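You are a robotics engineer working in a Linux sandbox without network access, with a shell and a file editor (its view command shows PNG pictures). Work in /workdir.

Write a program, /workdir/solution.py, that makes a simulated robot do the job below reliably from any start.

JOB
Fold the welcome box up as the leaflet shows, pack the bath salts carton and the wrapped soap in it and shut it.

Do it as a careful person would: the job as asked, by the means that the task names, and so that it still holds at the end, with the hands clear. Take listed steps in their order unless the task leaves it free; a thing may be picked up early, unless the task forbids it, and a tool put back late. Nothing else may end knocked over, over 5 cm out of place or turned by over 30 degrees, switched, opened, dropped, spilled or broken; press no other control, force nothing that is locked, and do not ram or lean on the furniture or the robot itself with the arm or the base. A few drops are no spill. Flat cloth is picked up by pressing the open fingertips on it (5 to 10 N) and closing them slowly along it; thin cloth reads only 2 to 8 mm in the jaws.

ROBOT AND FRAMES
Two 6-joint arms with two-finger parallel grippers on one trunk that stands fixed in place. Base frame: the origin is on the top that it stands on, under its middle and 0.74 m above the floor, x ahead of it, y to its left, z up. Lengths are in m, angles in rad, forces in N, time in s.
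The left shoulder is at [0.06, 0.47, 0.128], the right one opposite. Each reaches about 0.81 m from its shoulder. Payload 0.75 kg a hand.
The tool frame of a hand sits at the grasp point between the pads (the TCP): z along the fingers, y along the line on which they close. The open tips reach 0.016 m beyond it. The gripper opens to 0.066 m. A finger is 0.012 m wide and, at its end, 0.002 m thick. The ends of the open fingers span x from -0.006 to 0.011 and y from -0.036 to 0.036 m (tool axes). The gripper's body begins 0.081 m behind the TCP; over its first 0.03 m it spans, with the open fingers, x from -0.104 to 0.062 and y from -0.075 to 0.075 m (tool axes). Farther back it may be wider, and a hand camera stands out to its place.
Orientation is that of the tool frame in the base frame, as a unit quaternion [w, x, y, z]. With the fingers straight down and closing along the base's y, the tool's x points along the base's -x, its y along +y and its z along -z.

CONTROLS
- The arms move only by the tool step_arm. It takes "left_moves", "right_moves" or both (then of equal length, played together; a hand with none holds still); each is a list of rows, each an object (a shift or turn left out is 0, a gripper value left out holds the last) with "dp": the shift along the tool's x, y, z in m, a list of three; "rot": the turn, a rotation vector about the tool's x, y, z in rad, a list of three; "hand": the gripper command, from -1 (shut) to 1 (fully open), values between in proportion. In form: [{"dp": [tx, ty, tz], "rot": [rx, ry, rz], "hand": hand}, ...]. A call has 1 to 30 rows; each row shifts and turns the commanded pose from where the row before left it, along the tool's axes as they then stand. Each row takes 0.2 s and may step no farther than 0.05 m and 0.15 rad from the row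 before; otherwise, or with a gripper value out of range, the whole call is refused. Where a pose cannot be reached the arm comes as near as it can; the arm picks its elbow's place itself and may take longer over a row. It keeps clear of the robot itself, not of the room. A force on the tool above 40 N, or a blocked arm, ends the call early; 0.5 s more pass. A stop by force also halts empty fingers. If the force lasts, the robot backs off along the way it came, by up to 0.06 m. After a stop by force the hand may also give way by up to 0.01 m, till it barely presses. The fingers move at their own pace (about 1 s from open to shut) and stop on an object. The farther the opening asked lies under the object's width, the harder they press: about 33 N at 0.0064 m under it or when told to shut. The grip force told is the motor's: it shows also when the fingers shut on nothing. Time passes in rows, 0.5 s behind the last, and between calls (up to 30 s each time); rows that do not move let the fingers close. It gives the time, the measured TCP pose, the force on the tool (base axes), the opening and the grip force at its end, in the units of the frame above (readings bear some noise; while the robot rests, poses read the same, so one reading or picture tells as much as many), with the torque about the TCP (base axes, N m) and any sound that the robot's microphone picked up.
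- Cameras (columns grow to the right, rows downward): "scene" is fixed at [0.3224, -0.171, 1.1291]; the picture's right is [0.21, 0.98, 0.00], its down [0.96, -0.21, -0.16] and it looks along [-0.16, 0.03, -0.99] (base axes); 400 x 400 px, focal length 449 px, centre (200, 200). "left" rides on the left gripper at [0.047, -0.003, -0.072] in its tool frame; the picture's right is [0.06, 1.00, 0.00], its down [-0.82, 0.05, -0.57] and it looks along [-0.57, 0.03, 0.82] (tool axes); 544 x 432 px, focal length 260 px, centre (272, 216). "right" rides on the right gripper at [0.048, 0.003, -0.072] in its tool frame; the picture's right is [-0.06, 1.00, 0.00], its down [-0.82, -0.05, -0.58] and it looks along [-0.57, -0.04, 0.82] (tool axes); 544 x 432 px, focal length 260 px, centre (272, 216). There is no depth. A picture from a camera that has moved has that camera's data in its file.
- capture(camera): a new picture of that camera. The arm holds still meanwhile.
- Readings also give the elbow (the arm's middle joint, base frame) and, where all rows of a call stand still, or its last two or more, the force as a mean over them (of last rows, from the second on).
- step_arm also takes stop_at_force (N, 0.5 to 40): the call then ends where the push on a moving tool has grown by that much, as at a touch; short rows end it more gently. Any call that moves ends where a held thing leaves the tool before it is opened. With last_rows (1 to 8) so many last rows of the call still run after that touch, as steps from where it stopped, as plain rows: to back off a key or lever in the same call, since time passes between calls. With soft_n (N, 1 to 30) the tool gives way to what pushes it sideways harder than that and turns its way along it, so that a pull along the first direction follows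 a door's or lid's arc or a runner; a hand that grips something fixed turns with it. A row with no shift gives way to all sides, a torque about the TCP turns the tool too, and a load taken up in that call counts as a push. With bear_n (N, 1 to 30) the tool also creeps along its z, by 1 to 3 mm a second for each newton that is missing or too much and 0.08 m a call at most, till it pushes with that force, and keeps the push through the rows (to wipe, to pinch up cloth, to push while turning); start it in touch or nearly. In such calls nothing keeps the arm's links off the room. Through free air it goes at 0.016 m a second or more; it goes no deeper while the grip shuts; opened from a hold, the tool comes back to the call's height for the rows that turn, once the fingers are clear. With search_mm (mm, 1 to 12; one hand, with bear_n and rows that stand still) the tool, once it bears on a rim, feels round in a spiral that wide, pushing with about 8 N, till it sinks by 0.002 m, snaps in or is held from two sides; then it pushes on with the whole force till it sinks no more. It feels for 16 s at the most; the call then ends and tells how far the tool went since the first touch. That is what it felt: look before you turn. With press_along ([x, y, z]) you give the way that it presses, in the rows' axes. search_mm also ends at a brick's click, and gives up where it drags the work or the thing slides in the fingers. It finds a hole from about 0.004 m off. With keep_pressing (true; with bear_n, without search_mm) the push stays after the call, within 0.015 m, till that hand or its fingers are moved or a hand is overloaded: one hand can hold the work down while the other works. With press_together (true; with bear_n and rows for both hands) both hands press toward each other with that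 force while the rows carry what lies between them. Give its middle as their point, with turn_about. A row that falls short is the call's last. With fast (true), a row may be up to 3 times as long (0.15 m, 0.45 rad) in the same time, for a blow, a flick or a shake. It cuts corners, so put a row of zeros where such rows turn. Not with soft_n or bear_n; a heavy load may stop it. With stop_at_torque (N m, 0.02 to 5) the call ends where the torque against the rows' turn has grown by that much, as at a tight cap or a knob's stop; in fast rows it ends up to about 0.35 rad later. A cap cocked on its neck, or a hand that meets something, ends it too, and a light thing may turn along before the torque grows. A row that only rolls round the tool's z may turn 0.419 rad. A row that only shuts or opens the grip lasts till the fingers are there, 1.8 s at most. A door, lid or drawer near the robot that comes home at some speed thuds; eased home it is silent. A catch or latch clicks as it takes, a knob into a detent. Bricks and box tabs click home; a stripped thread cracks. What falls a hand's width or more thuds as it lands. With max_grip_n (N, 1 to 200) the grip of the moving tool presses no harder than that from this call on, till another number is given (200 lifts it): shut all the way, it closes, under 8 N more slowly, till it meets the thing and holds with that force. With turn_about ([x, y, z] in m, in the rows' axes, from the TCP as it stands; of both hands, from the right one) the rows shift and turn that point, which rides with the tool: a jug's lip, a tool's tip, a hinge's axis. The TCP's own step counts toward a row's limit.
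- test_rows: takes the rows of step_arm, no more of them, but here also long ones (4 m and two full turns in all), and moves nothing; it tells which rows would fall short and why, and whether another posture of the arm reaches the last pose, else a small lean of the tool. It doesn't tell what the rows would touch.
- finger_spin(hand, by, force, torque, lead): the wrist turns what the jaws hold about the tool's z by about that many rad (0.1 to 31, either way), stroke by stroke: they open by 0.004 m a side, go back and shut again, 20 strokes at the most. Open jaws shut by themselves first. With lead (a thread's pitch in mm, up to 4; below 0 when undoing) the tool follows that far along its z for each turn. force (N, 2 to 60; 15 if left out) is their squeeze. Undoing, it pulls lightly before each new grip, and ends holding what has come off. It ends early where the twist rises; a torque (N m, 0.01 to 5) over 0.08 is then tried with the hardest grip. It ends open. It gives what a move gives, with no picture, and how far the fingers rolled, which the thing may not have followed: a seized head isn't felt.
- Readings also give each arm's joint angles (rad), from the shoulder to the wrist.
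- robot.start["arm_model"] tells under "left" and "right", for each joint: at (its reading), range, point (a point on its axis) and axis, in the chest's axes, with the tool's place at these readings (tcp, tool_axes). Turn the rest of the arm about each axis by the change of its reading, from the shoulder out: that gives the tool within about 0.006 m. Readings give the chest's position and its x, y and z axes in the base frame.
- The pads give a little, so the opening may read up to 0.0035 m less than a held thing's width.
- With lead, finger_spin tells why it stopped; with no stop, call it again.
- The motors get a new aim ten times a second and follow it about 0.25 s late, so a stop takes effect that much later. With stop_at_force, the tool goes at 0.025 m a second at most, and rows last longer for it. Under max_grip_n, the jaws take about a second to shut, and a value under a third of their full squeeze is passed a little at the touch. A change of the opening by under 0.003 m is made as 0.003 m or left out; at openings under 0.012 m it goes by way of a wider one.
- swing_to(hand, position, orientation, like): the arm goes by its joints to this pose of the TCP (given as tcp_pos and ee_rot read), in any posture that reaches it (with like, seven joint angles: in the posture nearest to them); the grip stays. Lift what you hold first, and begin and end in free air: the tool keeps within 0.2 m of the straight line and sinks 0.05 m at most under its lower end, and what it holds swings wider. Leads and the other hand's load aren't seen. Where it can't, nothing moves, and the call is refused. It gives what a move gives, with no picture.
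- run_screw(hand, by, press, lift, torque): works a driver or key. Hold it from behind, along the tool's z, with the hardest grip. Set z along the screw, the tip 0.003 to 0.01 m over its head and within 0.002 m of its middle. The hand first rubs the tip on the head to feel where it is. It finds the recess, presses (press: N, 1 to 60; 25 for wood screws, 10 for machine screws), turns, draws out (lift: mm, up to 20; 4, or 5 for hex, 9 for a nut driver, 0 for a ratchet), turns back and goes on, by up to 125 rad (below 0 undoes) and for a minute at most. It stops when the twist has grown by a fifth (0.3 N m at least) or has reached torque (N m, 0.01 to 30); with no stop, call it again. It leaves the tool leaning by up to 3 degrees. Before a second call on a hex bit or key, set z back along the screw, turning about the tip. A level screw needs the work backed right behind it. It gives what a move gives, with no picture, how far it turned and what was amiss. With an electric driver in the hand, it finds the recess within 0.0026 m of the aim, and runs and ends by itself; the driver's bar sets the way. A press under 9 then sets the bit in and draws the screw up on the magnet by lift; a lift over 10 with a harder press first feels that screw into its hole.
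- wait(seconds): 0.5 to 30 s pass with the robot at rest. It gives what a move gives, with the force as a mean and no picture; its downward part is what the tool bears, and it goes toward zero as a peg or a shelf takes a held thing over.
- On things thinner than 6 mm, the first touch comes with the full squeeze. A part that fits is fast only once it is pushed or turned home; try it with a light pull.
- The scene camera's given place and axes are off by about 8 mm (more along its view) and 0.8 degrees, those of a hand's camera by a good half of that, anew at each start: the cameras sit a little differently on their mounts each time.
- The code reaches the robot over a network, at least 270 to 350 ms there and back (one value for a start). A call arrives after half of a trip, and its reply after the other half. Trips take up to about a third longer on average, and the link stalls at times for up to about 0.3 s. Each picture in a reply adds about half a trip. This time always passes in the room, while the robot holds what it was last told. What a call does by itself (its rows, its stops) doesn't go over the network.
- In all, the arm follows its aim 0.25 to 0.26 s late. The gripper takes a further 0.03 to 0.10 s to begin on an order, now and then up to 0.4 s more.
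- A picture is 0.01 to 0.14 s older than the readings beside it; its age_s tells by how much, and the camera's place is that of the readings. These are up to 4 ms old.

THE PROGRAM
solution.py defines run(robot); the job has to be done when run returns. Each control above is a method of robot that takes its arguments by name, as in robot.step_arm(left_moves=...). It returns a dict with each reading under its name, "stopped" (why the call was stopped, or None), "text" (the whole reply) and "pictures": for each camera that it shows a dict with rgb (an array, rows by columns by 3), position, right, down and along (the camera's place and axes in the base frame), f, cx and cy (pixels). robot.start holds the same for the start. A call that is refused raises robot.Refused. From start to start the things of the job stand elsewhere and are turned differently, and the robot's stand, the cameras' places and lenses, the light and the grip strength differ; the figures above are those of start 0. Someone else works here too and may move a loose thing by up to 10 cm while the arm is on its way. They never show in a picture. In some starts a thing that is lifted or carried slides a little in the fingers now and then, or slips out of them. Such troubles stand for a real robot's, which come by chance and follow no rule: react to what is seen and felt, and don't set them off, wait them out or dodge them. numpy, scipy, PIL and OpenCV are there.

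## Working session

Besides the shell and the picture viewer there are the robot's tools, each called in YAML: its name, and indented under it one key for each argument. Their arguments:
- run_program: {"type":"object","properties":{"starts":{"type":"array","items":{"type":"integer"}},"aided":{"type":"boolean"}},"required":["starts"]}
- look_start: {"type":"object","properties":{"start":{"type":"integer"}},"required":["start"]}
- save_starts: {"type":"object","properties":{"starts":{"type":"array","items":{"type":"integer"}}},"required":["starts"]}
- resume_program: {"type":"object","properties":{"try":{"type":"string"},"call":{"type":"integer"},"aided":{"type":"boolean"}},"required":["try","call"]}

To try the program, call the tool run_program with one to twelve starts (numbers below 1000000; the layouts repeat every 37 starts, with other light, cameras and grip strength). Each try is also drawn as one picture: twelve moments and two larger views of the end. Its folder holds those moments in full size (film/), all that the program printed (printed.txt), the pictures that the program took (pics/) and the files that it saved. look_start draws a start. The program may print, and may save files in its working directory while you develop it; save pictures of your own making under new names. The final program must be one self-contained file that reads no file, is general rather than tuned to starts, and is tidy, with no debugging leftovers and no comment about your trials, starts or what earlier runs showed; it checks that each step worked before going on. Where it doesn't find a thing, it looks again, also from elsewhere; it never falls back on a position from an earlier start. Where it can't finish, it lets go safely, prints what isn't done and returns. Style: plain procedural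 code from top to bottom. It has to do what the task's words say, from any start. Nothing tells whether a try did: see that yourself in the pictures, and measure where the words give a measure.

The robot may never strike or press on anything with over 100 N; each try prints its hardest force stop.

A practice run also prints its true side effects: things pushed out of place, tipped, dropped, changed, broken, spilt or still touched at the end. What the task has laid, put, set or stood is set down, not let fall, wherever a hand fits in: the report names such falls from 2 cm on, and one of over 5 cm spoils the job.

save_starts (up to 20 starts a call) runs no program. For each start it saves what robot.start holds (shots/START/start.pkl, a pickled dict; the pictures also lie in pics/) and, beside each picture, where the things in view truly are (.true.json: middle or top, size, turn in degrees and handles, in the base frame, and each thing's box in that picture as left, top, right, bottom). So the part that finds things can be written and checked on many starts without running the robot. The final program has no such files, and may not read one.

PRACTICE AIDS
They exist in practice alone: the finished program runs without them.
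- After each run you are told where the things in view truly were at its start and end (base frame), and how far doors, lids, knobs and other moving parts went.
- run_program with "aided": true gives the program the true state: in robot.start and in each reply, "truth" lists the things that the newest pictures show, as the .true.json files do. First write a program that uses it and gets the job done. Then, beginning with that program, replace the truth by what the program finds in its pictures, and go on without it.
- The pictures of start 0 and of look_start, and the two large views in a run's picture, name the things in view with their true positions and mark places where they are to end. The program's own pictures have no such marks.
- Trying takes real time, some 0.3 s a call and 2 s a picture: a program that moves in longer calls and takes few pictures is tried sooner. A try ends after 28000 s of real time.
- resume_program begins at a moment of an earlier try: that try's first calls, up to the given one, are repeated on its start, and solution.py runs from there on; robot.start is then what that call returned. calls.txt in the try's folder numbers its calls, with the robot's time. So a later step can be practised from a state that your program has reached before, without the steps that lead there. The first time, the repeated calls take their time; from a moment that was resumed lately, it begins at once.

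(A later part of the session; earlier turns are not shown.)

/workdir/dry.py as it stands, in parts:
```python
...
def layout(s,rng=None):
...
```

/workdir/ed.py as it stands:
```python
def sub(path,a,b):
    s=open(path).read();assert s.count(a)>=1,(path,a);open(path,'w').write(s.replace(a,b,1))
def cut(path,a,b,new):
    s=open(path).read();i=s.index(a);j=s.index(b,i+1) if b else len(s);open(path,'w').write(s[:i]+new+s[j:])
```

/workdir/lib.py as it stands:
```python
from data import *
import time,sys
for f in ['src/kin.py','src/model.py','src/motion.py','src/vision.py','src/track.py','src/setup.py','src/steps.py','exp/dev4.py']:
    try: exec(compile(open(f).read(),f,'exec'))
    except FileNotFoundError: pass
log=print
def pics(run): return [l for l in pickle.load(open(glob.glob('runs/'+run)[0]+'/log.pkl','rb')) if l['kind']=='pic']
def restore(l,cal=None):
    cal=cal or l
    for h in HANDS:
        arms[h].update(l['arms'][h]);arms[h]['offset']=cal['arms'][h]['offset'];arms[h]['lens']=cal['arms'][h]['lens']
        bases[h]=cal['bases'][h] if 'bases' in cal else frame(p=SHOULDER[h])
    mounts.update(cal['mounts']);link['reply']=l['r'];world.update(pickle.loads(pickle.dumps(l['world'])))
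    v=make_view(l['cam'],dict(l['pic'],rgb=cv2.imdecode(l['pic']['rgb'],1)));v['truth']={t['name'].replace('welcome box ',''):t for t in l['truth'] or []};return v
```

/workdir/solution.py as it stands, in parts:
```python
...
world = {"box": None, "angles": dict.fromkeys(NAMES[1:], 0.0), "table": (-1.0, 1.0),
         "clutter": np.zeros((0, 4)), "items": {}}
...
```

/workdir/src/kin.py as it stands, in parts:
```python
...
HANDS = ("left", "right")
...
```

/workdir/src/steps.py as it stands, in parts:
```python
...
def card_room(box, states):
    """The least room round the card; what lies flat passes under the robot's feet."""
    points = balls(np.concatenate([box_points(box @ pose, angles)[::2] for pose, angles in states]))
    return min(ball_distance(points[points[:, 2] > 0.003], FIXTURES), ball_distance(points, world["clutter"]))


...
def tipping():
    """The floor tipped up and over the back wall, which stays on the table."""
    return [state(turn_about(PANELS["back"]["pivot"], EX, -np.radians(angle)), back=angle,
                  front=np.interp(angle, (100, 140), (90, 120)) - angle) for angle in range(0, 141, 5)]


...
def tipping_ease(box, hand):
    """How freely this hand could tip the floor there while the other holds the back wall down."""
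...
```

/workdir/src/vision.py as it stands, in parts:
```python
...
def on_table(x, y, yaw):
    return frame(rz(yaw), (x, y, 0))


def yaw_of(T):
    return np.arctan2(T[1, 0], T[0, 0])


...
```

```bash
        T = leaning(apply(F, [side * spot[0], spot[1], 0]), side, *attitude)
        way.append(shifted(T, *-F[:3, 2] * (abs(F[:3, 2] @ T[:3, :2]) @ [0.0085, 0.003])))
    return way


def push_over(hand, panel, spot, bend, attitudes, farther=()):
    """Push a panel well past square, and farther until it resists, so that it springs back to about square."""
    side, now = side_of(hand), world["angles"][panel]
    angles, options = sweep(now - 22, bend, 8), []
    for k, (first, last) in enumerate(attitudes):
        way = pushing(panel, spot, side, angles, first, last)
        back = [T for T, angle in zip(way, angles) if angle > 64][::-1]
        options.append((0.03 * k, [drawn_back(way[0], 0.05)] + way, (way, back, last)))
    way, back, last = approach(hand, options, [state(**{panel: max(angle, now)}) for angle in [now, *angles]], NARROW)
    follow(hand, way, 0.025)
    free = felt_force(hand)[2]
    for T in pushing(panel, spot, side, farther, last, last):
        if felt_force(hand)[2] - free < 9:
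            follow(hand, [T])
    let_set(3)
    follow(hand, back, 0.025)
    world["angles"][panel] = 88
    let_go(hand)


def square_front(hand):
    hold_down(other(hand), [state(), state(front=150)])
    push_over(hand, "front", (0.035, -0.102), 144, [((45, -50), (30, -10)), ((45, -30), (30, -10))], range(146, 165, 2))
    world["angles"].update({sided("front ear", each): -9 for each in HANDS})


def straighten_front(hand):
    states = [state(front=angle) for angle in sweep(world["angles"]["front"], 92, 6)]
    hold_down(other(hand), states)
    pinch(hand, "front", front_spots(hand), states, 0.035)
    lead(hand, states)


def fold_front_ear(hand):
    side, ear = side_of(hand), sided("front ear", hand)
    wall, now = world["angles"]["front"], world["angles"][ear]
    over = [state(front=np.interp(angle, (now, now + 35), (wall, 82)), **{ear: angle}) for angle in sweep(now, 150)]
    back = [state(front=np.interp(angle, (88, 150), (91, 82)), **{ear: angle}) for angle in sweep(140, 88)]
    hold_down(other(hand), [state()])
    pinch(hand, ear, [(0.01 * abs(lean), side * 0.12, -0.083, 90 + side * lean) for lean in range(-10, 30, 10)], over + back, 0.035)
    lead(hand, over)
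    let_set()
    lead(hand, back)
    let_go(hand)


def fold_back_ear(hand):
    hold_down(other(hand), [state()])
    push_over(hand, sided("back ear", hand), (0.123, 0.076), 150,
              [((45, first), (45, last)) for first in (15, 0, -15) for last in (-20, -40, -55)])


# ---------------------------------------------------------------- the side walls

# The outer fingertip's way under the flat side wall, up and over the ears and down inside:
# distance from the box's middle (mm), height (mm), lean (degrees), opening (mm).
ROLL_OVER = [(235, 50, 45, 2), (215, 12, 45, 2), (167, 9, 45, 2), (160, 32, 45, 2), (146, 53, 45, 2), (126, 70, 42, 2),
             (105, 82, 38, 2), (90, 92, 33, 28), (80, 100, 27, 55), (66, 96, 22, 55), (53, 87, 18, 55), (44, 73, 15, 58),
             (41, 58, 13, 58), (42, 45, 12, 53), (46, 33, 11, 44), (59, 24, 8, 30), (76, 21, 3, 12)]


def side_pose(side, out, height, lean=0, gap=0, y=-13):
    place = np.array([side * (out + cos(lean) * gap / 2), y, height - sin(lean) * gap / 2]) / 1000
    return tool_pose(place, [-side * sin(lean), 0.2, -cos(lean)], EY)


def rolls(hand):
    """The box rolled onto its other end, so that a fingertip can slip under this hand's side wall."""
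    side = side_of(hand)
    return [turn_about(np.array([-side * 0.0857, 0, 0]), -side * EY, np.radians(angle)) for angle in (0, 5, 10, 15)]


def hold_back_wall(hand):
    """Stand the back wall up by its ear and bear down on that."""
    side, ear, angles = side_of(hand), sided("back ear", hand), world["angles"]
    up = [state(back=angle, **{ear: np.interp(angle, (angles["back"], 92), (angles[ear], 90))}) for angle in sweep(angles["back"], 91.5, 6)]
    pinch(hand, ear, [(0.01 * abs(lean - 40), side * 0.115, 0.085, -90 - side * lean) for lean in range(30, 50, 5)],
          up + [(pose, up[-1][1]) for pose in rolls(other(hand))], 0.035)
    lead(hand, up)
    bear(hand, 7)


def lean_lid_back(hand):
    side = side_of(hand)
    states = [state(lid=angle) for angle in sweep(world["angles"]["lid"], -35, 6)]
    pinch(hand, "tuck", [(0.01 * abs(lean - 40), side * 0.04, 0.255, -90 - side * lean) for lean in range(20, 80, 10)], states, 0.05)
    lead(hand, states)
    let_set()
    lead(hand, [state(lid=-18)])
    let_go(hand)


def press_tabs_home(hand):
    T = side_pose(side_of(hand), 83.3, 59, y=0)
    approach(hand, [(0, [drawn_back(T, 0.03), T], None)], [state()], 0)
    press_on(hand, world["box"] @ T, 8)
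    for _ in range(6):
        if not latched(hand):
            move(hand, [aim(hand)], push=arms[hand]["push"] - 3 * EZ)
    let_go(hand)


def fold_side(hand):
    """Stand a side wall up, roll it in over the ears and lock its tabs in the floor."""
    side, holder = side_of(hand), other(hand)
    world["locking"] = hand
    if latched(holder):
        hold_wall(holder, (11, 20), [state(pose) for pose in rolls(hand)])
    else:
        hold_back_wall(holder)
    if world["angles"]["lid"] + world["angles"]["back"] > 83:
        look()
        lean_lid_back(hand)
    way = [(side_pose(side, *row), row[3] / 1000) for row in ROLL_OVER]
    lead(holder, [state(pose) for pose in rolls(hand)])
    approach(hand, [(0, [T for T, _ in way[:6]], None)], [state()], NARROW)
    follow(hand, [T for T, _ in way[1:3]])
    lead(holder, [state(pose) for pose in rolls(hand)[::-1]])
    work_card(hand, way[3:] + [(side_pose(side, 83.3, 22), 0.012)])
    world["angles"].update({sided(name, hand): 90.0 for name in SIDE_WALL})
    set_gap(hand, 0.008)
    set_gap(hand, 0.0045)
    follow(hand, [side_pose(side, 83.3, 8)], 0.002)
    move(hand, [true_pose(hand)])
    set_gap(hand, 0.04)
    move(hand, [drawn_back(aim(hand), 0.02)])
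    let_go(hand)
    if not latched(hand):
        press_tabs_home(hand)


# ---------------------------------------------------------------- the carton and the soap

SEATS = {SALTS: (-0.03, 0.004), SOAP: (0.032, 0.004)}
OVER_WALL = 0.078


def packed(name):
    """Whether an item lies in the box, clear of where the wings and the tuck flap go."""
    if name not in world["items"]:
        return False
    corners = apply(inv(world["box"]) @ world["items"][name], block_corners(item_block(name)))
    return abs(corners[:, 0]).max() < 0.07 and -0.05 < corners[:, 1].min() and corners[:, 1].max() < 0.06


def find_item(name):
    """Look for an item from the resting poses, and then with the arms turned to either side."""
    for turn in (0, -0.7, 0.6):
        for hand in HANDS:
            travel(hand, REST[hand] + np.sign(SHOULDER[hand][1]) * turn * np.eye(6)[0] - 0.4 * abs(turn) * np.eye(6)[1])
        note_items(take_views())
        if name in world["items"]:
            return
    raise Trouble("the %s is not in sight" % name)


def carries(name, routes):
    """Ways to take an item by its long sides and carry it along one of the routes (cost, poses)."""
    options = []
    for cost, route in routes:
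        for lean in (0, -10, 10, -20, 20):
            for flip in (1, -1):
                grasp = tool_pose([0, 0, 0.005 - ITEMS[name][2] / 2], [sin(lean), 0, -cos(lean)], flip * EX)
                poses = [shifted(route[0], z=0.07), *route, shifted(route[-1], z=OVER_WALL)]
                options.append((cost + 0.004 * abs(lean), [pose @ grasp for pose in poses], (grasp, route)))
    return options


def put(name, goals):
    """Pick an item up, carry it low, and set it down at one of the goals (cost, pose)."""
    start, size, routes = world["items"][name], ITEMS[name], []
    card = box_points(world["box"], world["angles"])
    things = np.r_[FIXTURES, world["clutter"], item_balls(name)]
    for cost, goal in goals:
        for end in (goal, goal @ frame(rz(np.pi))):
            beside = shifted(end, y=np.clip(start[1, 3] - end[1, 3], -0.18, 0.18))
            for low in (0.032, OVER_WALL):
                stops = [shifted(start, z=low), shifted(beside, z=low), shifted(beside, z=OVER_WALL), shifted(end, z=OVER_WALL)]
                for extra, stops in ((0, [stops[0], shifted(end, z=low)]), (0.05, stops)):
                    way = [pose for a, b in zip(stops, stops[1:]) for pose in line(a, b, 0.02)]
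                    if all(block_distance(pose, item_block(name), np.r_[things, balls(card)]) > 0.01 for pose in way):
                        routes.append((cost + extra + 3 * low, [start, *stops, end]))
    for hand in HANDS:
        rest(hand)
    ways = {hand: best_way(hand, carries(name, routes), [card], FULL_GAP, surroundings(hand, name)) for hand in HANDS}
    hand = max(HANDS, key=lambda hand: ways[hand][0])
    _, Q, label = ways[hand]
    if Q is None:
        raise Trouble("no way to pick up the %s" % name)
    grasp, route = label
    travel(hand, Q[0])
    seen, fit = find_block([take_view(hand), take_view("scene")], name, size, start, 0.03)
    if fit < 0.3 or abs(yaw_of(inv(start) @ seen)) > 0.25:
        del world["items"][name]
        raise Trouble("the %s is no longer where it was" % name)
    world["items"].pop(name)
    arms[hand]["at work"] = True
    move(hand, [shifted(seen, z=0.04) @ grasp, seen @ grasp])
    set_gap(hand, size[1] - 0.005)
    if link["reply"][hand + "_grasp_force"] < 4 or felt_gap(hand) > size[1] + 0.004:
        set_gap(hand, FULL_GAP)
        raise Trouble("the %s hand missed the %s" % (hand, name))
    move(hand, [pose @ grasp for pose in route[1:-1] + [shifted(route[-1], z=0.01)]], 0.02)
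    move(hand, [route[-1] @ grasp], 0.003)
    set_gap(hand, size[1] + 0.006)
    move(hand, [shifted(route[-1], z=0.025) @ grasp])
    world["items"][name] = route[-1]


def clear_way(poses):
    """Set aside an item that lies where the card goes along these poses or on to the station; tells if there was one."""
    if latched("left") and latched("right"):
        return False
    stops = poses + [station()]
    blank = box_points(HERE, dict(world["angles"], front=0))[::3] * [1.15, 1, 0]
    swept = balls(np.concatenate([apply(pose, blank) for a, b in zip(stops, stops[1:]) for pose in [a] + line(a, b, 0.03)]))
    for name, pose in world["items"].items():
        if block_distance(pose, item_block(name), swept) < 0.012:
            places = plane(pose[:2, 3], 0.36, 0.03).reshape(-1, 3) + EZ * ITEMS[name][2] / 2
            things = np.r_[FIXTURES, world["clutter"], item_balls(name), swept[::2]]
            reach = cdist(places[:, :2], [SHOULDER[hand][:2] for hand in HANDS]).min(1)
            free = ((cdist(places, things[:, :3]) - things[:, 3]).min(1) > 0.075) & (inland(places) > 0.08) & (abs(reach - 0.33) < 0.12)
            places = sorted(places[free & (abs(places[:, 1]) < 0.42)], key=lambda place: np.linalg.norm(place - pose[:3, 3]))
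            put(name, [(np.linalg.norm(place - pose[:3, 3]), frame(pose[:3, :3], place)) for place in places[:12:3]])
            return True
    return False


def pack(name):
    x, y = SEATS[name]
    put(name, [(0, world["box"] @ frame(ry(-np.sign(x) * 0.08) @ rz(np.pi / 2), (x, y, CARD + ITEMS[name][2] / 2 + 0.002)))])


# ---------------------------------------------------------------- the lid

def fold_wing(hand):
    side, wing, angles = side_of(hand), sided("wing", hand), world["angles"]
    over = [state(lid=np.interp(angle, (20, 90), (angles["lid"], -8)), tuck=angles["tuck"] - 35 * (angle > 115), **{wing: angle})
            for angle in sweep(angles[wing], 135)]
    back = [state(lid=-8, **{wing: angle}) for angle in sweep(125, 80)]
    hold_wall(other(hand), (30, 20), [state()])
    pinch(hand, wing, [(0.01 * abs(lean - 30), side * 0.11, 0.192, -90 - side * lean) for lean in range(10, 50, 10)], over + back[2:])
    lead(hand, over)
    let_set()
    lead(hand, back)
    let_go(hand)


def fold_tuck(hand):
    side, angles = side_of(hand), world["angles"]
    over = [state(tuck=angle, lid=np.interp(angle, (0, 125), (angles["lid"], -25))) for angle in sweep(angles["tuck"], 125)]
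    back = [state(tuck=angle, lid=np.interp(angle, (75, 125), (15, -25))) for angle in sweep(115, 75)]
    hold_wall(other(hand), (30, 20), [state()])
    pinch(hand, "tuck", [(0.01 * abs(lean - 40), side * 0.015, 0.257, -90 - side * lean) for lean in range(20, 60, 10)], over + back)
    lead(hand, over)
    let_set()
    lead(hand, back)
    let_go(hand)


def squeeze_wing(hand):
    """Squeeze a wing flat onto the lid from the side, so that it stays turned in past square."""
    side, wing, options = side_of(hand), sided("wing", hand), []
    lid = panel_frames(world["angles"])["lid"]
    for lean in (15, 25, 35):
        for flip in (1, -1):
            way = []
            for angle in sweep(world["angles"][wing] - 12, 169, 14):
                behind = np.interp(angle, (100, 150), (0.014, 0))
                gap = 0.032 * sin(angle) + CARD + behind
                place = [side * (0.0775 + 0.032 * cos(angle)), 0.174, gap / 2 - behind]
                way.append((lid @ tool_pose(place, [-side * cos(lean), -sin(lean), 0], flip * EY), gap))
            options.append((0.01 * abs(lean - 25), [drawn_back(way[0][0], 0.04)] + [T for T, _ in way], way))
    hold_wall(other(hand), (30, 20), [state()])
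    way = approach(hand, options, [state()], 0.05)
    work_card(hand, way)
    let_set()
    work_card(hand, way[-2:0:-1])
    world["angles"][wing] = 99
    let_go(hand)


def closing(side, flip, tilt):
    """The open hand's way that brings the lid over, turns the tuck flap in behind the front wall and presses both home."""
    def astride(behind, before):
        z = np.cross(unit(behind - before), EX) * cos(tilt) - side * EX * sin(tilt)
        return tool_pose((behind + before) / 2, z, flip * EX), np.linalg.norm(behind - before)

    def spot(panel, y, lid, tuck):
        return apply(panel_frames(state(lid=lid, tuck=tuck)[1])[panel], [0, y, 0])

    tuck = world["angles"]["tuck"]
    over = [(lid, tuck) for lid in sweep(min(world["angles"]["lid"] - 4, 45), 52, 14)]
    tucking = [(52, tuck), (52, 90), (55, 112), (62, 114), (67, 112), (71, 104)]
    home = [(74, 98), (80, 95), (85, 92), (88, 90), (90, 90), (91.5, 90)]
    way = [astride(tip, tip - FULL_GAP * np.array([0, cos(8), -sin(8)])) for tip in [spot("lid", 0.2086, *each) for each in over]]
    way += [astride(spot("lid", 0.1926, *each), spot("tuck", 0.2526, *each)) for each in tucking]
    way += [astride(tip, tip - 0.05 * EY) for tip in [spot("lid", 0.1976, *each) for each in home]]
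    return way, [state(lid=lid, tuck=tuck) for lid, tuck in over[:1] + over + tucking + home]


def shut_lid(hand):
    side, holder, options = side_of(hand), other(hand), []
    rims = [(0.01 * abs(lean - 45), [drawn_back(T, 0.05), T], T) for lean in (38, 45, 52) for flip in (1, -1)
            for T in [tool_pose([-side * 0.084, -0.01, 0.0585], [side * sin(lean), 0, -cos(lean)], flip * EY)]]
    press_on(holder, world["box"] @ approach(holder, rims, [state()], 0), 7)
    for flip in (1, -1):
        for tilt in (8, 16, 24):
            way, states = closing(side, flip, tilt)
            options.append((0.005 * tilt, [drawn_back(way[0][0], 0.06)] + [T for T, _ in way], way))
    work_card(hand, approach(hand, options, states, FULL_GAP))
    let_set()
    world["angles"].update(dict.fromkeys(("lid", "tuck", "wing+", "wing-"), 90.0))
    let_go(hand)


# ---------------------------------------------------------------- the job

def next_step(tries):
    """The first thing that is not yet as the leaflet shows it: its name, the folds it changes, its step and argument."""
    angles = world["angles"]

    def short(fold, good, enough):
        return angles[fold] < (good if tries[fold] < 2 else enough)

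    def in_turn(name):
        return HANDS[tries[name] % 2]

    if angles["front"] < 30:
        return "front wall up", ["front"], raise_front
    if angles["back"] < 40:
        return "back wall up", ["front", "back"], fold_back
    if away_from(station(), 0.035, 10) and angles["lid"] < 60:
        return "box between the arms", [], carry, station()
    if short("front", 82, 60) and max(angles["front ear+"], angles["front ear-"]) < 30:
        return "front", ["front"], square_front, in_turn("front")
    for hand in HANDS:
        for ear, step in zip(EARS, (fold_front_ear, fold_back_ear)):
            if short(sided(ear, hand), 78, 65):
                return sided(ear, hand), [sided(ear, hand)], step, hand
    for hand in HANDS:
        if not latched(hand):
            return sided("side wall", hand), [sided(name, hand) for name in SIDE_WALL], fold_side, hand
    if angles["lid"] > 84:
        return None
    for name in ITEMS:
        if name not in world["items"]:
            return name + " found", [], find_item, name
        if not packed(name):
            return name + " packed", [], pack, name
    for hand in HANDS:
        if angles[sided("wing", hand)] < 55:
            return sided("wing crease", hand), [sided("wing", hand), "lid"], fold_wing, hand
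    if short("tuck", 55, 40):
        return "tuck", ["tuck", "lid"], fold_tuck, in_turn("tuck")
    for hand in HANDS:
        if short(sided("wing", hand), 89, 84) or not tries[sided("wing", hand)]:
            return sided("wing", hand), [sided("wing", hand), "lid"], squeeze_wing, hand
    return "lid shut", ["lid"], shut_lid, in_turn("lid shut")


def do_job():
    tries = Counter()
    while step := next_step(tries):
        name, folds, action, *arguments = step
        tries[name] += 1
        if tries[name] > 7:
            raise Trouble(name)
        try:
            action(*arguments)
        except Trouble as trouble:
            print("%s: %s" % (name, trouble))
        for hand in sorted(HANDS, key=lambda hand: arms[hand]["push"].any()):
            let_go(hand)
        views = look(folds)
        for item, pose in list(world["items"].items()):
            level = frame(rz(yaw_of(pose)), (*pose[:2, 3], ITEMS[item][2] / 2))
            seen, fit = find_block(views, item, ITEMS[item], level, 0.14)
            if fit > 0.3:
                world["items"][item] = seen
E
python3 - <<'E'
from ed import *
m='src/motion.py'
sub(m,'link = {"clicks": 0}','link = {}')
sub(m,'''    link["clicks"] += reply["text"].count("click")
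''','''    if "locking" in world:
        world["tabs"][world["locking"]] += reply["text"].count("click")
''')
cut(m,'def press_on','# ---------------------------------------------------------------- keeping clear','''def bear(hand, force, free=None):
    """Push down with this force beyond what the hand felt when free."""
    if free is None:
        free = felt_force(hand)[2]
        move(hand, [aim(hand)], push=-force * EZ)
    for _ in range(4):
        missing = force - (felt_force(hand)[2] - free)
        if missing > 1.5:
            move(hand, [aim(hand)], push=arms[hand]["push"] - 0.7 * missing * EZ)


def press_on(hand, T, force):
    """Feel down to a surface near the pose T and bear on it."""
    move(hand, [shifted(T, z=0.009)])
    move(hand, [shifted(T, z=0.004)], 0.002)
    free = felt_force(hand)[2]
    for _ in range(12):
        if felt_force(hand)[2] - free < 2.5:
            move(hand, [shifted(aim(hand), z=-0.001)])
    bear(hand, force, free)


''')
sub('src/kin.py','import numpy as np','from collections import Counter\n\nimport numpy as np')
E
cat > mk.sh <<'E'
#!/bin/bash
cat src/kin.py src/model.py src/motion.py src/vision.py src/track.py src/setup.py src/steps.py exp/dev4.py "$@" > solution.py
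E
cat > dry.py <<'E'
exec(open('lib.py').read())
import traceback
class Refused(Exception): pass
class Fake:
    Refused=Refused
    def __init__(s): s.t=0
    def reply(s):
        r={'stopped':None,'text':''}
        for h in HANDS:
            q=arms[h]['aim'];T=forward(h,q);x,y,z,w=Rotation.from_matrix(T[:3,:3]).as_quat()
            m=min((q-JOINT_RANGE[:,0]).min(),(JOINT_RANGE[:,1]-q).min())
            if m<0: OUT.append('LIMIT%s'%h[0])
            r.update({h+'_tcp_pos':T[:3,3],h+'_ee_rot':[w,x,y,z],h+'_joint angles':np.insert(q*JOINT_SIGNS[h],2,0),h+'_contact_force':-arms[h]['push'],h+'_finger_gap':max(arms[h]['gap'],0.0015),h+'_grasp_force':15})
        return r
    def step_arm(s,**k):
        s.t+=0.9+0.2*len(list(k.values())[0]);r=s.reply()
        if any(arms[h]['gap']==0.0045 for h in HANDS): r['text']='click'
        return r
    def swing_to(s,**k): s.t+=2.5;return s.reply()
    def wait(s,seconds): s.t+=seconds;return s.reply()
def layout(s,rng=None):
    T=truth(s);b=T['welcome box'];A=b['yaw']<0
    for h in HANDS: arms[h].update({'aim':REST[h].copy(),'sent':chain(REST[h]),'gap':FULL_GAP,'at work':False,'push':np.zeros(3)});arms[h].pop('holds',None)
    world.clear();world.update(angles=dict.fromkeys(NAMES[1:],0.),tabs=dict.fromkeys(HANDS,0),items={},box=on_table(*b['centre'][:2],np.radians(b['yaw'])),facing=0. if A else np.pi)
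    world['edge']=EDGE[s];world['table']=sorted([world['edge'],world['edge']+2*np.cos(world['facing'])])
    l=T.get('leaflet',{'centre':[-0.18,0.1],'yaw':90});L=on_table(*l['centre'][:2],np.radians(l['yaw']+90))@frame(p=(-0.094,0,0))
    face = leaflet_points(np.linspace(-1, 1, 21), np.linspace(0, 1, 12));back = leaflet_points((-1, 1), np.linspace(0, 1, 12)) * [-1, 1, 1] + [0.2, 0, 0]
    sh=[t for k,t in T.items() if 'sham' in k];c=sh[0]['centre'] if sh else ((0.42,0.28) if A else (-0.12,-0.33))
    world['clutter']=np.r_[balls(apply(L,np.r_[face,back]),0.008),[(*c[:2],0.008,0.022),(*c[:2],0.043,0.022)]]
    for n in ITEMS: world['items'][n]=frame(rz(np.radians(T[n]['yaw'])),[*T[n]['centre'][:2],ITEMS[n][2]/2])
    link['robot']=Fake();link['reply']=link['robot'].reply()
try: EDGE=pickle.load(open('edges.pkl','rb'))
except FileNotFoundError:
    EDGE={}
    for s in range(37):
        st=start(s);link['reply']=st;wood_tones.clear()
        for h in HANDS: take_up_pose(h)
        try: EDGE[s]=find_table_edge([make_view('scene',st['pictures']['scene'])],0. if truth(s)['welcome box']['yaw']<0 else np.pi)
        except Trouble: EDGE[s]=None
    pickle.dump(EDGE,open('edges.pkl','wb'));print(EDGE)
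OUT=[]
take_view=lambda c:None;agreement=lambda *a:1;fit_box=lambda *a:None;find_block=lambda v,c,s,near,*a:(near,1)
_ap=approach
def approach(hand,options,states,gap,*a,**k):
    e=plan(hand,options,states,gap,*a,**k)[0]
    if e<0.4: OUT.append('%s%.2f'%(hand[0],e))
    if e==-np.inf: D['fail']=(hand,options,states,gap,snapshot())
    return _ap(hand,options,states,gap,*a,**k)
def why(hand,options,states,gap,box=None,things=None):
    box=world['box'] if box is None else box;things=surroundings(hand) if things is None else things;R=[]
    for i,(cost,poses,lab) in enumerate(options):
        for Q,room in joint_paths(hand,box@np.array(poses)):
            if room<-0.3: continue
            far=np.array([[9,9,9.]]);c=np.array([(clearance(hand,q,gap,things,far,True),clearance(hand,q,gap,balls(far),box_points(box@states[min(k,len(states)-1)][0],states[min(k,len(states)-1)][1]),True)) for k,q in enumerate(Q)])
            R.append((min(room/0.2,c.min()/0.015),'opt %d room %.2f things %.0f@%d card %.0f@%d'%(i,room,c[:,0].min()*1e3,c[:,0].argmin(),c[:,1].min()*1e3,c[:,1].argmin()),Q.min(0).round(1),Q.max(0).round(1)))
    for r in sorted(R,key=lambda r:-r[0])[:4]: print('   ',*r[1:])
SH={'raise_front':'RF','fold_back':'FB','carry':'C','square_front':'SF','fold_front_ear':'fe','fold_back_ear':'be','fold_side':'S','pack':'P','fold_wing':'w','fold_tuck':'T','squeeze_wing':'q','shut_lid':'L'}
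def go(s,stop=None,verbose=False,prep=None):
    layout(s);OUT.clear();tries=Counter();t=time.time()
    if prep: prep()
    try:
        while step:=next_step(tries):
            name,folds,action,*a=step;tries[name]+=1;n=SH.get(action.__name__,action.__name__)
            if n==stop: break
            OUT.append(n);B=world['box'];I=dict(world['items'])
            if tries[name]>7: raise Trouble('loop')
            action(*a)
            for h in HANDS: let_go(h)
            if B is not world['box']: OUT[-1]+='(%.0f,%.0f,%.0f)'%(*world['box'][:2,3]*100,np.degrees(yaw_of(world['box'])))
            for k in I:
                if I[k] is not world['items'][k] and n!='P': OUT[-1]+='[%s %.0f,%.0f]'%(k[0],*world['items'][k][:2,3]*100)
            look(folds)
    except Trouble as e:
        OUT.append('FAIL '+' '.join(f.name for f in traceback.extract_tb(sys.exc_info()[2])[1:])+': '+str(e))
        if verbose and 'fail' in D: why(*D.pop('fail')[:4])
    print(s,' '.join(OUT),'| %.0fs cpu %.0f'%(link['robot'].t,time.time()-t),flush=True)
if __name__=='__main__':
    for s in sys.argv[2:]: go(int(s),sys.argv[1],True)
E
python3 dry.py - 12 1
```

```text
{0: 0.38999999999999996, 1: -0.089, 2: -0.10099999999999999, 3: -0.088, 4: 0.42199999999999993, 5: -0.076, 6: -0.086, 7: 0.38099999999999995, 8: -0.089, 9: 0.44099999999999995, 10: -0.093, 11: -0.08199999999999999, 12: 0.37099999999999994, 13: 0.346, 14: -0.08499999999999999, 15: 0.37099999999999994, 16: 0.345, 17: 0.36899999999999994, 18: -0.08199999999999999, 19: 0.39599999999999996, 20: -0.07899999999999999, 21: -0.07599999999999998, 22: -0.086, 23: 0.38999999999999996, 24: -0.07899999999999999, 25: -0.07699999999999999, 26: -0.07799999999999999, 27: -0.09899999999999999, 28: -0.08299999999999999, 29: -0.076, 30: -0.121, 31: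 -0.07699999999999999, 32: -0.07799999999999999, 33: -0.08399999999999999, 34: 0.33799999999999997, 35: -0.06899999999999999, 36: -0.08299999999999999}Traceback (most recent call last):
  File "/workdir/dry.py", line 78, in <module>
    for s in sys.argv[2:]: go(int(s),sys.argv[1],True)
                           ~~^^^^^^^^^^^^^^^^^^^^^^^^^
  File "/workdir/dry.py", line 67, in go
    action(*a)
    ~~~~~~^^^^
  File "src/steps.py", line 240, in raise_front
    hand, goal = edge_place()
                 ~~~~~~~~~~^^
  File "src/steps.py", line 210, in edge_place
    shifts = [(0, 0)] * (abs(out) < 0.014) + [(out, y) for y in sorted(np.arange(-0.24, 0.25, 0.02), key=abs)]
             ~~~~~~~~~^~~~~~~~~~~~~~~~~~~~
TypeError: can't multiply sequence by non-int of type 'numpy.bool'
```

```bash
cd /workdir; python3 - <<'E'
from ed import *
sub('src/steps.py','shifts = [(0, 0)] * (abs(out) < 0.014) + [(out, y) for y in sorted(np.arange(-0.24, 0.25, 0.02), key=abs)]\n        for shift in shifts:','shifts = [(out, y) for y in sorted(np.arange(-0.24, 0.25, 0.02), key=abs)]\n        for shift in [(0, 0)] + shifts if abs(out) < 0.014 else shifts:')
E
export OMP_NUM_THREADS=1 OPENBLAS_NUM_THREADS=1; (python3 dry.py - 12 9 & python3 dry.py - 1 30; wait) 2>&1 | tail -30
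```

```text
    opt 13 room 0.28 things -3@5 card 35@1 [-2.6 -0.1  2.2  1.   0.5  1.5] [-1.8  0.2  2.6  1.4  0.8  1.7]
    opt 13 room 0.28 things -3@5 card 35@1 [-2.6 -0.1  2.2 -2.1 -0.8 -1.7] [-1.8  0.2  2.6 -1.7 -0.5 -1.4]
    opt 12 room 0.30 things -5@5 card 21@3 [-2.6 -0.1  2.2  1.   0.5 -1.7] [-1.8  0.2  2.6  1.4  0.8 -1.4]
    opt 12 room 0.30 things -5@5 card 21@3 [-2.6 -0.1  2.2 -2.1 -0.8  1.5] [-1.8  0.2  2.6 -1.7 -0.5  1.8]
1 RF[b 25,31] RF[w 38,34] RF(-5,9,-110) RF FB[b 28,40] FB l-inf FAIL fold_back carry pinch approach approach: no room for the left hand | 209s cpu 8
12 RF[w 2,-21] RF(32,3,98) RF FB C(26,0,90) SF fe be fe be S S P P w w T l0.07 q r-0.04 q l0.04 L | 1033s cpu 11
    opt 6 room 0.39 things -35@3 card 43@1 [-2.   0.1  0.9  0.3  1.  -0.8] [-1.8  0.8  2.   0.4  1.2  0.1]
    opt 5 room -0.03 things -37@4 card 44@1 [-2.   0.2  0.4 -2.9 -1.6 -0.7] [-1.8  1.   1.9 -2.7 -1.2  0.2]
    opt 11 room 0.20 things -39@3 card 40@1 [-2.  -0.   1.4 -2.8 -0.9 -1.3] [-1.8  0.6  2.2 -2.3 -0.5  0. ]
    opt 10 room 0.32 things -39@3 card 33@4 [-2.  -0.   1.4  0.3  0.5 -1.3] [-1.9  0.6  2.2  0.8  0.9  0.1]
30 RF[b 6,23] RF[w 28,29] RF(-5,-20,-124) RF r0.28 FB[b 27,41] FB[w 40,41] FB l-inf FAIL fold_back carry pinch approach approach: no room for the left hand | 235s cpu 12
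9 RF[b 26,-32] RF[w -1,-19] RF(38,2,90) RF l-0.10 FB C(26,0,90) SF fe be fe be S S P P w w T l0.07 q r-0.04 q l0.04 L | 1057s cpu 13
```

```bash
cd /workdir && cat > d1.py <<'E'
__name__='x';exec(open('dry.py').read())
A=[1,2,3,5,6,8,10,11,14,18,20,21,22,24,25,26,27,28,29,30,31,32,33,35,36]
layout(1);world['angles']['front']=65;C=world['clutter'];world['clutter']=C[:1]+9
print('ease by yaw / y (rows) / x (cols)');xs=np.arange(0.04,0.2,0.03);print(xs)
for y in (0.12,0.06,0,-0.06,-0.12,-0.16,-0.2):
  print('%5.2f'%y,end=' ')
  for yaw in (-135,-120,-105,-90,-75,-60):
    print('%d:'%yaw,end='')
    for x in xs:
        B=on_table(x,y,np.radians(yaw));r=card_room(B,tipping()[::7])
        if r<0.012: print(' ..',end='');continue
        e=[tipping_ease(B,h) for h in HANDS];print(' %s%d'%('LR'[e[1]>e[0]],max(e)*10) if max(e)>0 else ' --',end='')
    print(' | ',end='')
  print(flush=True)
for s in A:
    layout(s);c=world['clutter'][[0,240]];print(s,'box %.0f,%.0f,%.0f'%(*world['box'][:2,3]*100,np.degrees(yaw_of(world['box']))),'leaf',(c[:,:2]*100).round().astype(int).ravel(),end=' ; ')
E
OMP_NUM_THREADS=1 python3 d1.py
```

```text
ease by yaw / y (rows) / x (cols)
[0.04 0.07 0.1  0.13 0.16 0.19]
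 0.12 -135: .. .. .. .. .. .. | -120: .. .. .. .. ..Traceback (most recent call last):
  File "/workdir/d1.py", line 12, in <module>
    e=[tipping_ease(B,h) for h in HANDS];print(' %s%d'%('LR'[e[1]>e[0]],max(e)*10) if max(e)>0 else ' --',end='')
                                                        ~~~~^^^^^^^^^^^
TypeError: string indices must be integers, not 'numpy.bool'
```

```bash
cd /workdir && sed -i "s/'LR'\[e\[1\]>e\[0\]\]/'LR'[int(e[1]>e[0])]/" d1.py; OMP_NUM_THREADS=1 python3 d1.py
```

```text
ease by yaw / y (rows) / x (cols)
[0.04 0.07 0.1  0.13 0.16 0.19]
 0.12 -135: .. .. .. .. .. .. | -120: .. .. .. .. .. R9 | -105: .. .. .. .. L9 L9 | -90: .. .. .. L9 L9 L9 | -75: .. .. L9 L9 L9 L9 | -60: .. .. L8 L0 L0 L0 | 
 0.06 -135: .. .. .. .. .. .. | -120: .. .. .. .. .. R9 | -105: .. .. .. .. L9 R9 | -90: .. .. .. L9 L9 L9 | -75: .. .. .. L9 L9 L9 | -60: .. .. .. L8 L9 L8 | 
 0.00 -135: .. .. .. .. .. R0 | -120: .. .. .. .. R6 R9 | -105: .. .. .. L8 L8 R9 | -90: .. .. .. R6 L9 L9 | -75: .. .. .. R8 R8 L9 | -60: .. .. .. .. L6 L9 | 
-0.06 -135: .. .. .. -- R0 -- | -120: .. .. .. R8 R9 R8 | -105: .. .. .. R9 R9 R9 | -90: .. .. .. R9 R9 R9 | -75: .. .. .. .. R9 L9 | -60: .. .. .. .. .. L9 | 
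-0.12 -135: .. R0 -- -- -- -- | -120: .. R9 R8 R0 R0 R0 | -105: .. .. R9 R9 R9 R9 | -90: .. .. .. R9 R9 R9 | -75: .. .. .. .. R9 R9 | -60: .. .. .. .. .. L9 | 
-0.16 -135: .. .. .. .. .. .. | -120: .. .. .. .. .. -- | -105: .. .. .. .. R8 R0 | -90: .. .. .. R9 R9 R9 | -75: .. .. .. .. R9 R9 | -60: .. .. .. .. .. L9 | 
-0.20 -135: .. .. .. .. .. .. | -120: .. .. .. .. .. .. | -105: .. .. .. .. .. .. | -90: .. .. .. .. .. R9 | -75: .. .. .. .. R9 R9 | -60: .. .. .. .. .. R8 | 
1 box 11,-15,-110 leaf [ 45 -41  41   1] ; 2 box 6,-20,-58 leaf [ 36 -39  45   2] ; 3 box 4,-19,-115 leaf [ 42 -43  39  -1] ; 5 box 8,-20,-105 leaf [ 44 -38  44   4] ; 6 box 13,-13,-76 leaf [ 39 -41  42   0] ; 8 box 13,-23,-61 leaf [ 44 -34  41   8] ; 10 box 16,-12,-127 leaf [ 43 -30  42  12] ; 11 box 8,-21,-118 leaf [ 44 -44  41  -2] ; 14 box 10,-18,-65 leaf [ 39 -22  37  20] ; 18 box 7,-15,-96 leaf [ 43 -46  43  -4] ; 20 box 10,-21,-125 leaf [ 40 -26  36  16] ; 21 box 7,-16,-119 leaf [ 43 -47  44  -5] ; 22 box 12,-24,-124 leaf [ 42 -49  39  -7] ; 24 box 15,-16,-89 leaf [ 42 -39  43   3] ; 25 box 6,-20,-59 leaf [ 40 -33  40   9] ; 26 box 12,-15,-85 leaf [ 45 -36  44   6] ; 27 box 11,-21,-58 leaf [ 37 -42  45  -1] ; 28 box 6,-22,-95 leaf [ 30 -45  41  -4] ; 29 box 8,-17,-108 leaf [ 39 -28  35  14] ; 30 box 3,-16,-124 leaf [ 35 -43  32  -1] ; 31 box 6,-21,-89 leaf [ 34 -43  40  -2] ; 32 box 3,-19,-111 leaf [ 44 -41  44   1] ; 33 box 3,-17,-113 leaf [ 39 -40  42   2] ; 35 box 9,-15,-87 leaf [ 40 -44  39  -2] ; 36 box 10,-21,-73 leaf [ 40 -44  42  -2] ; 
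```

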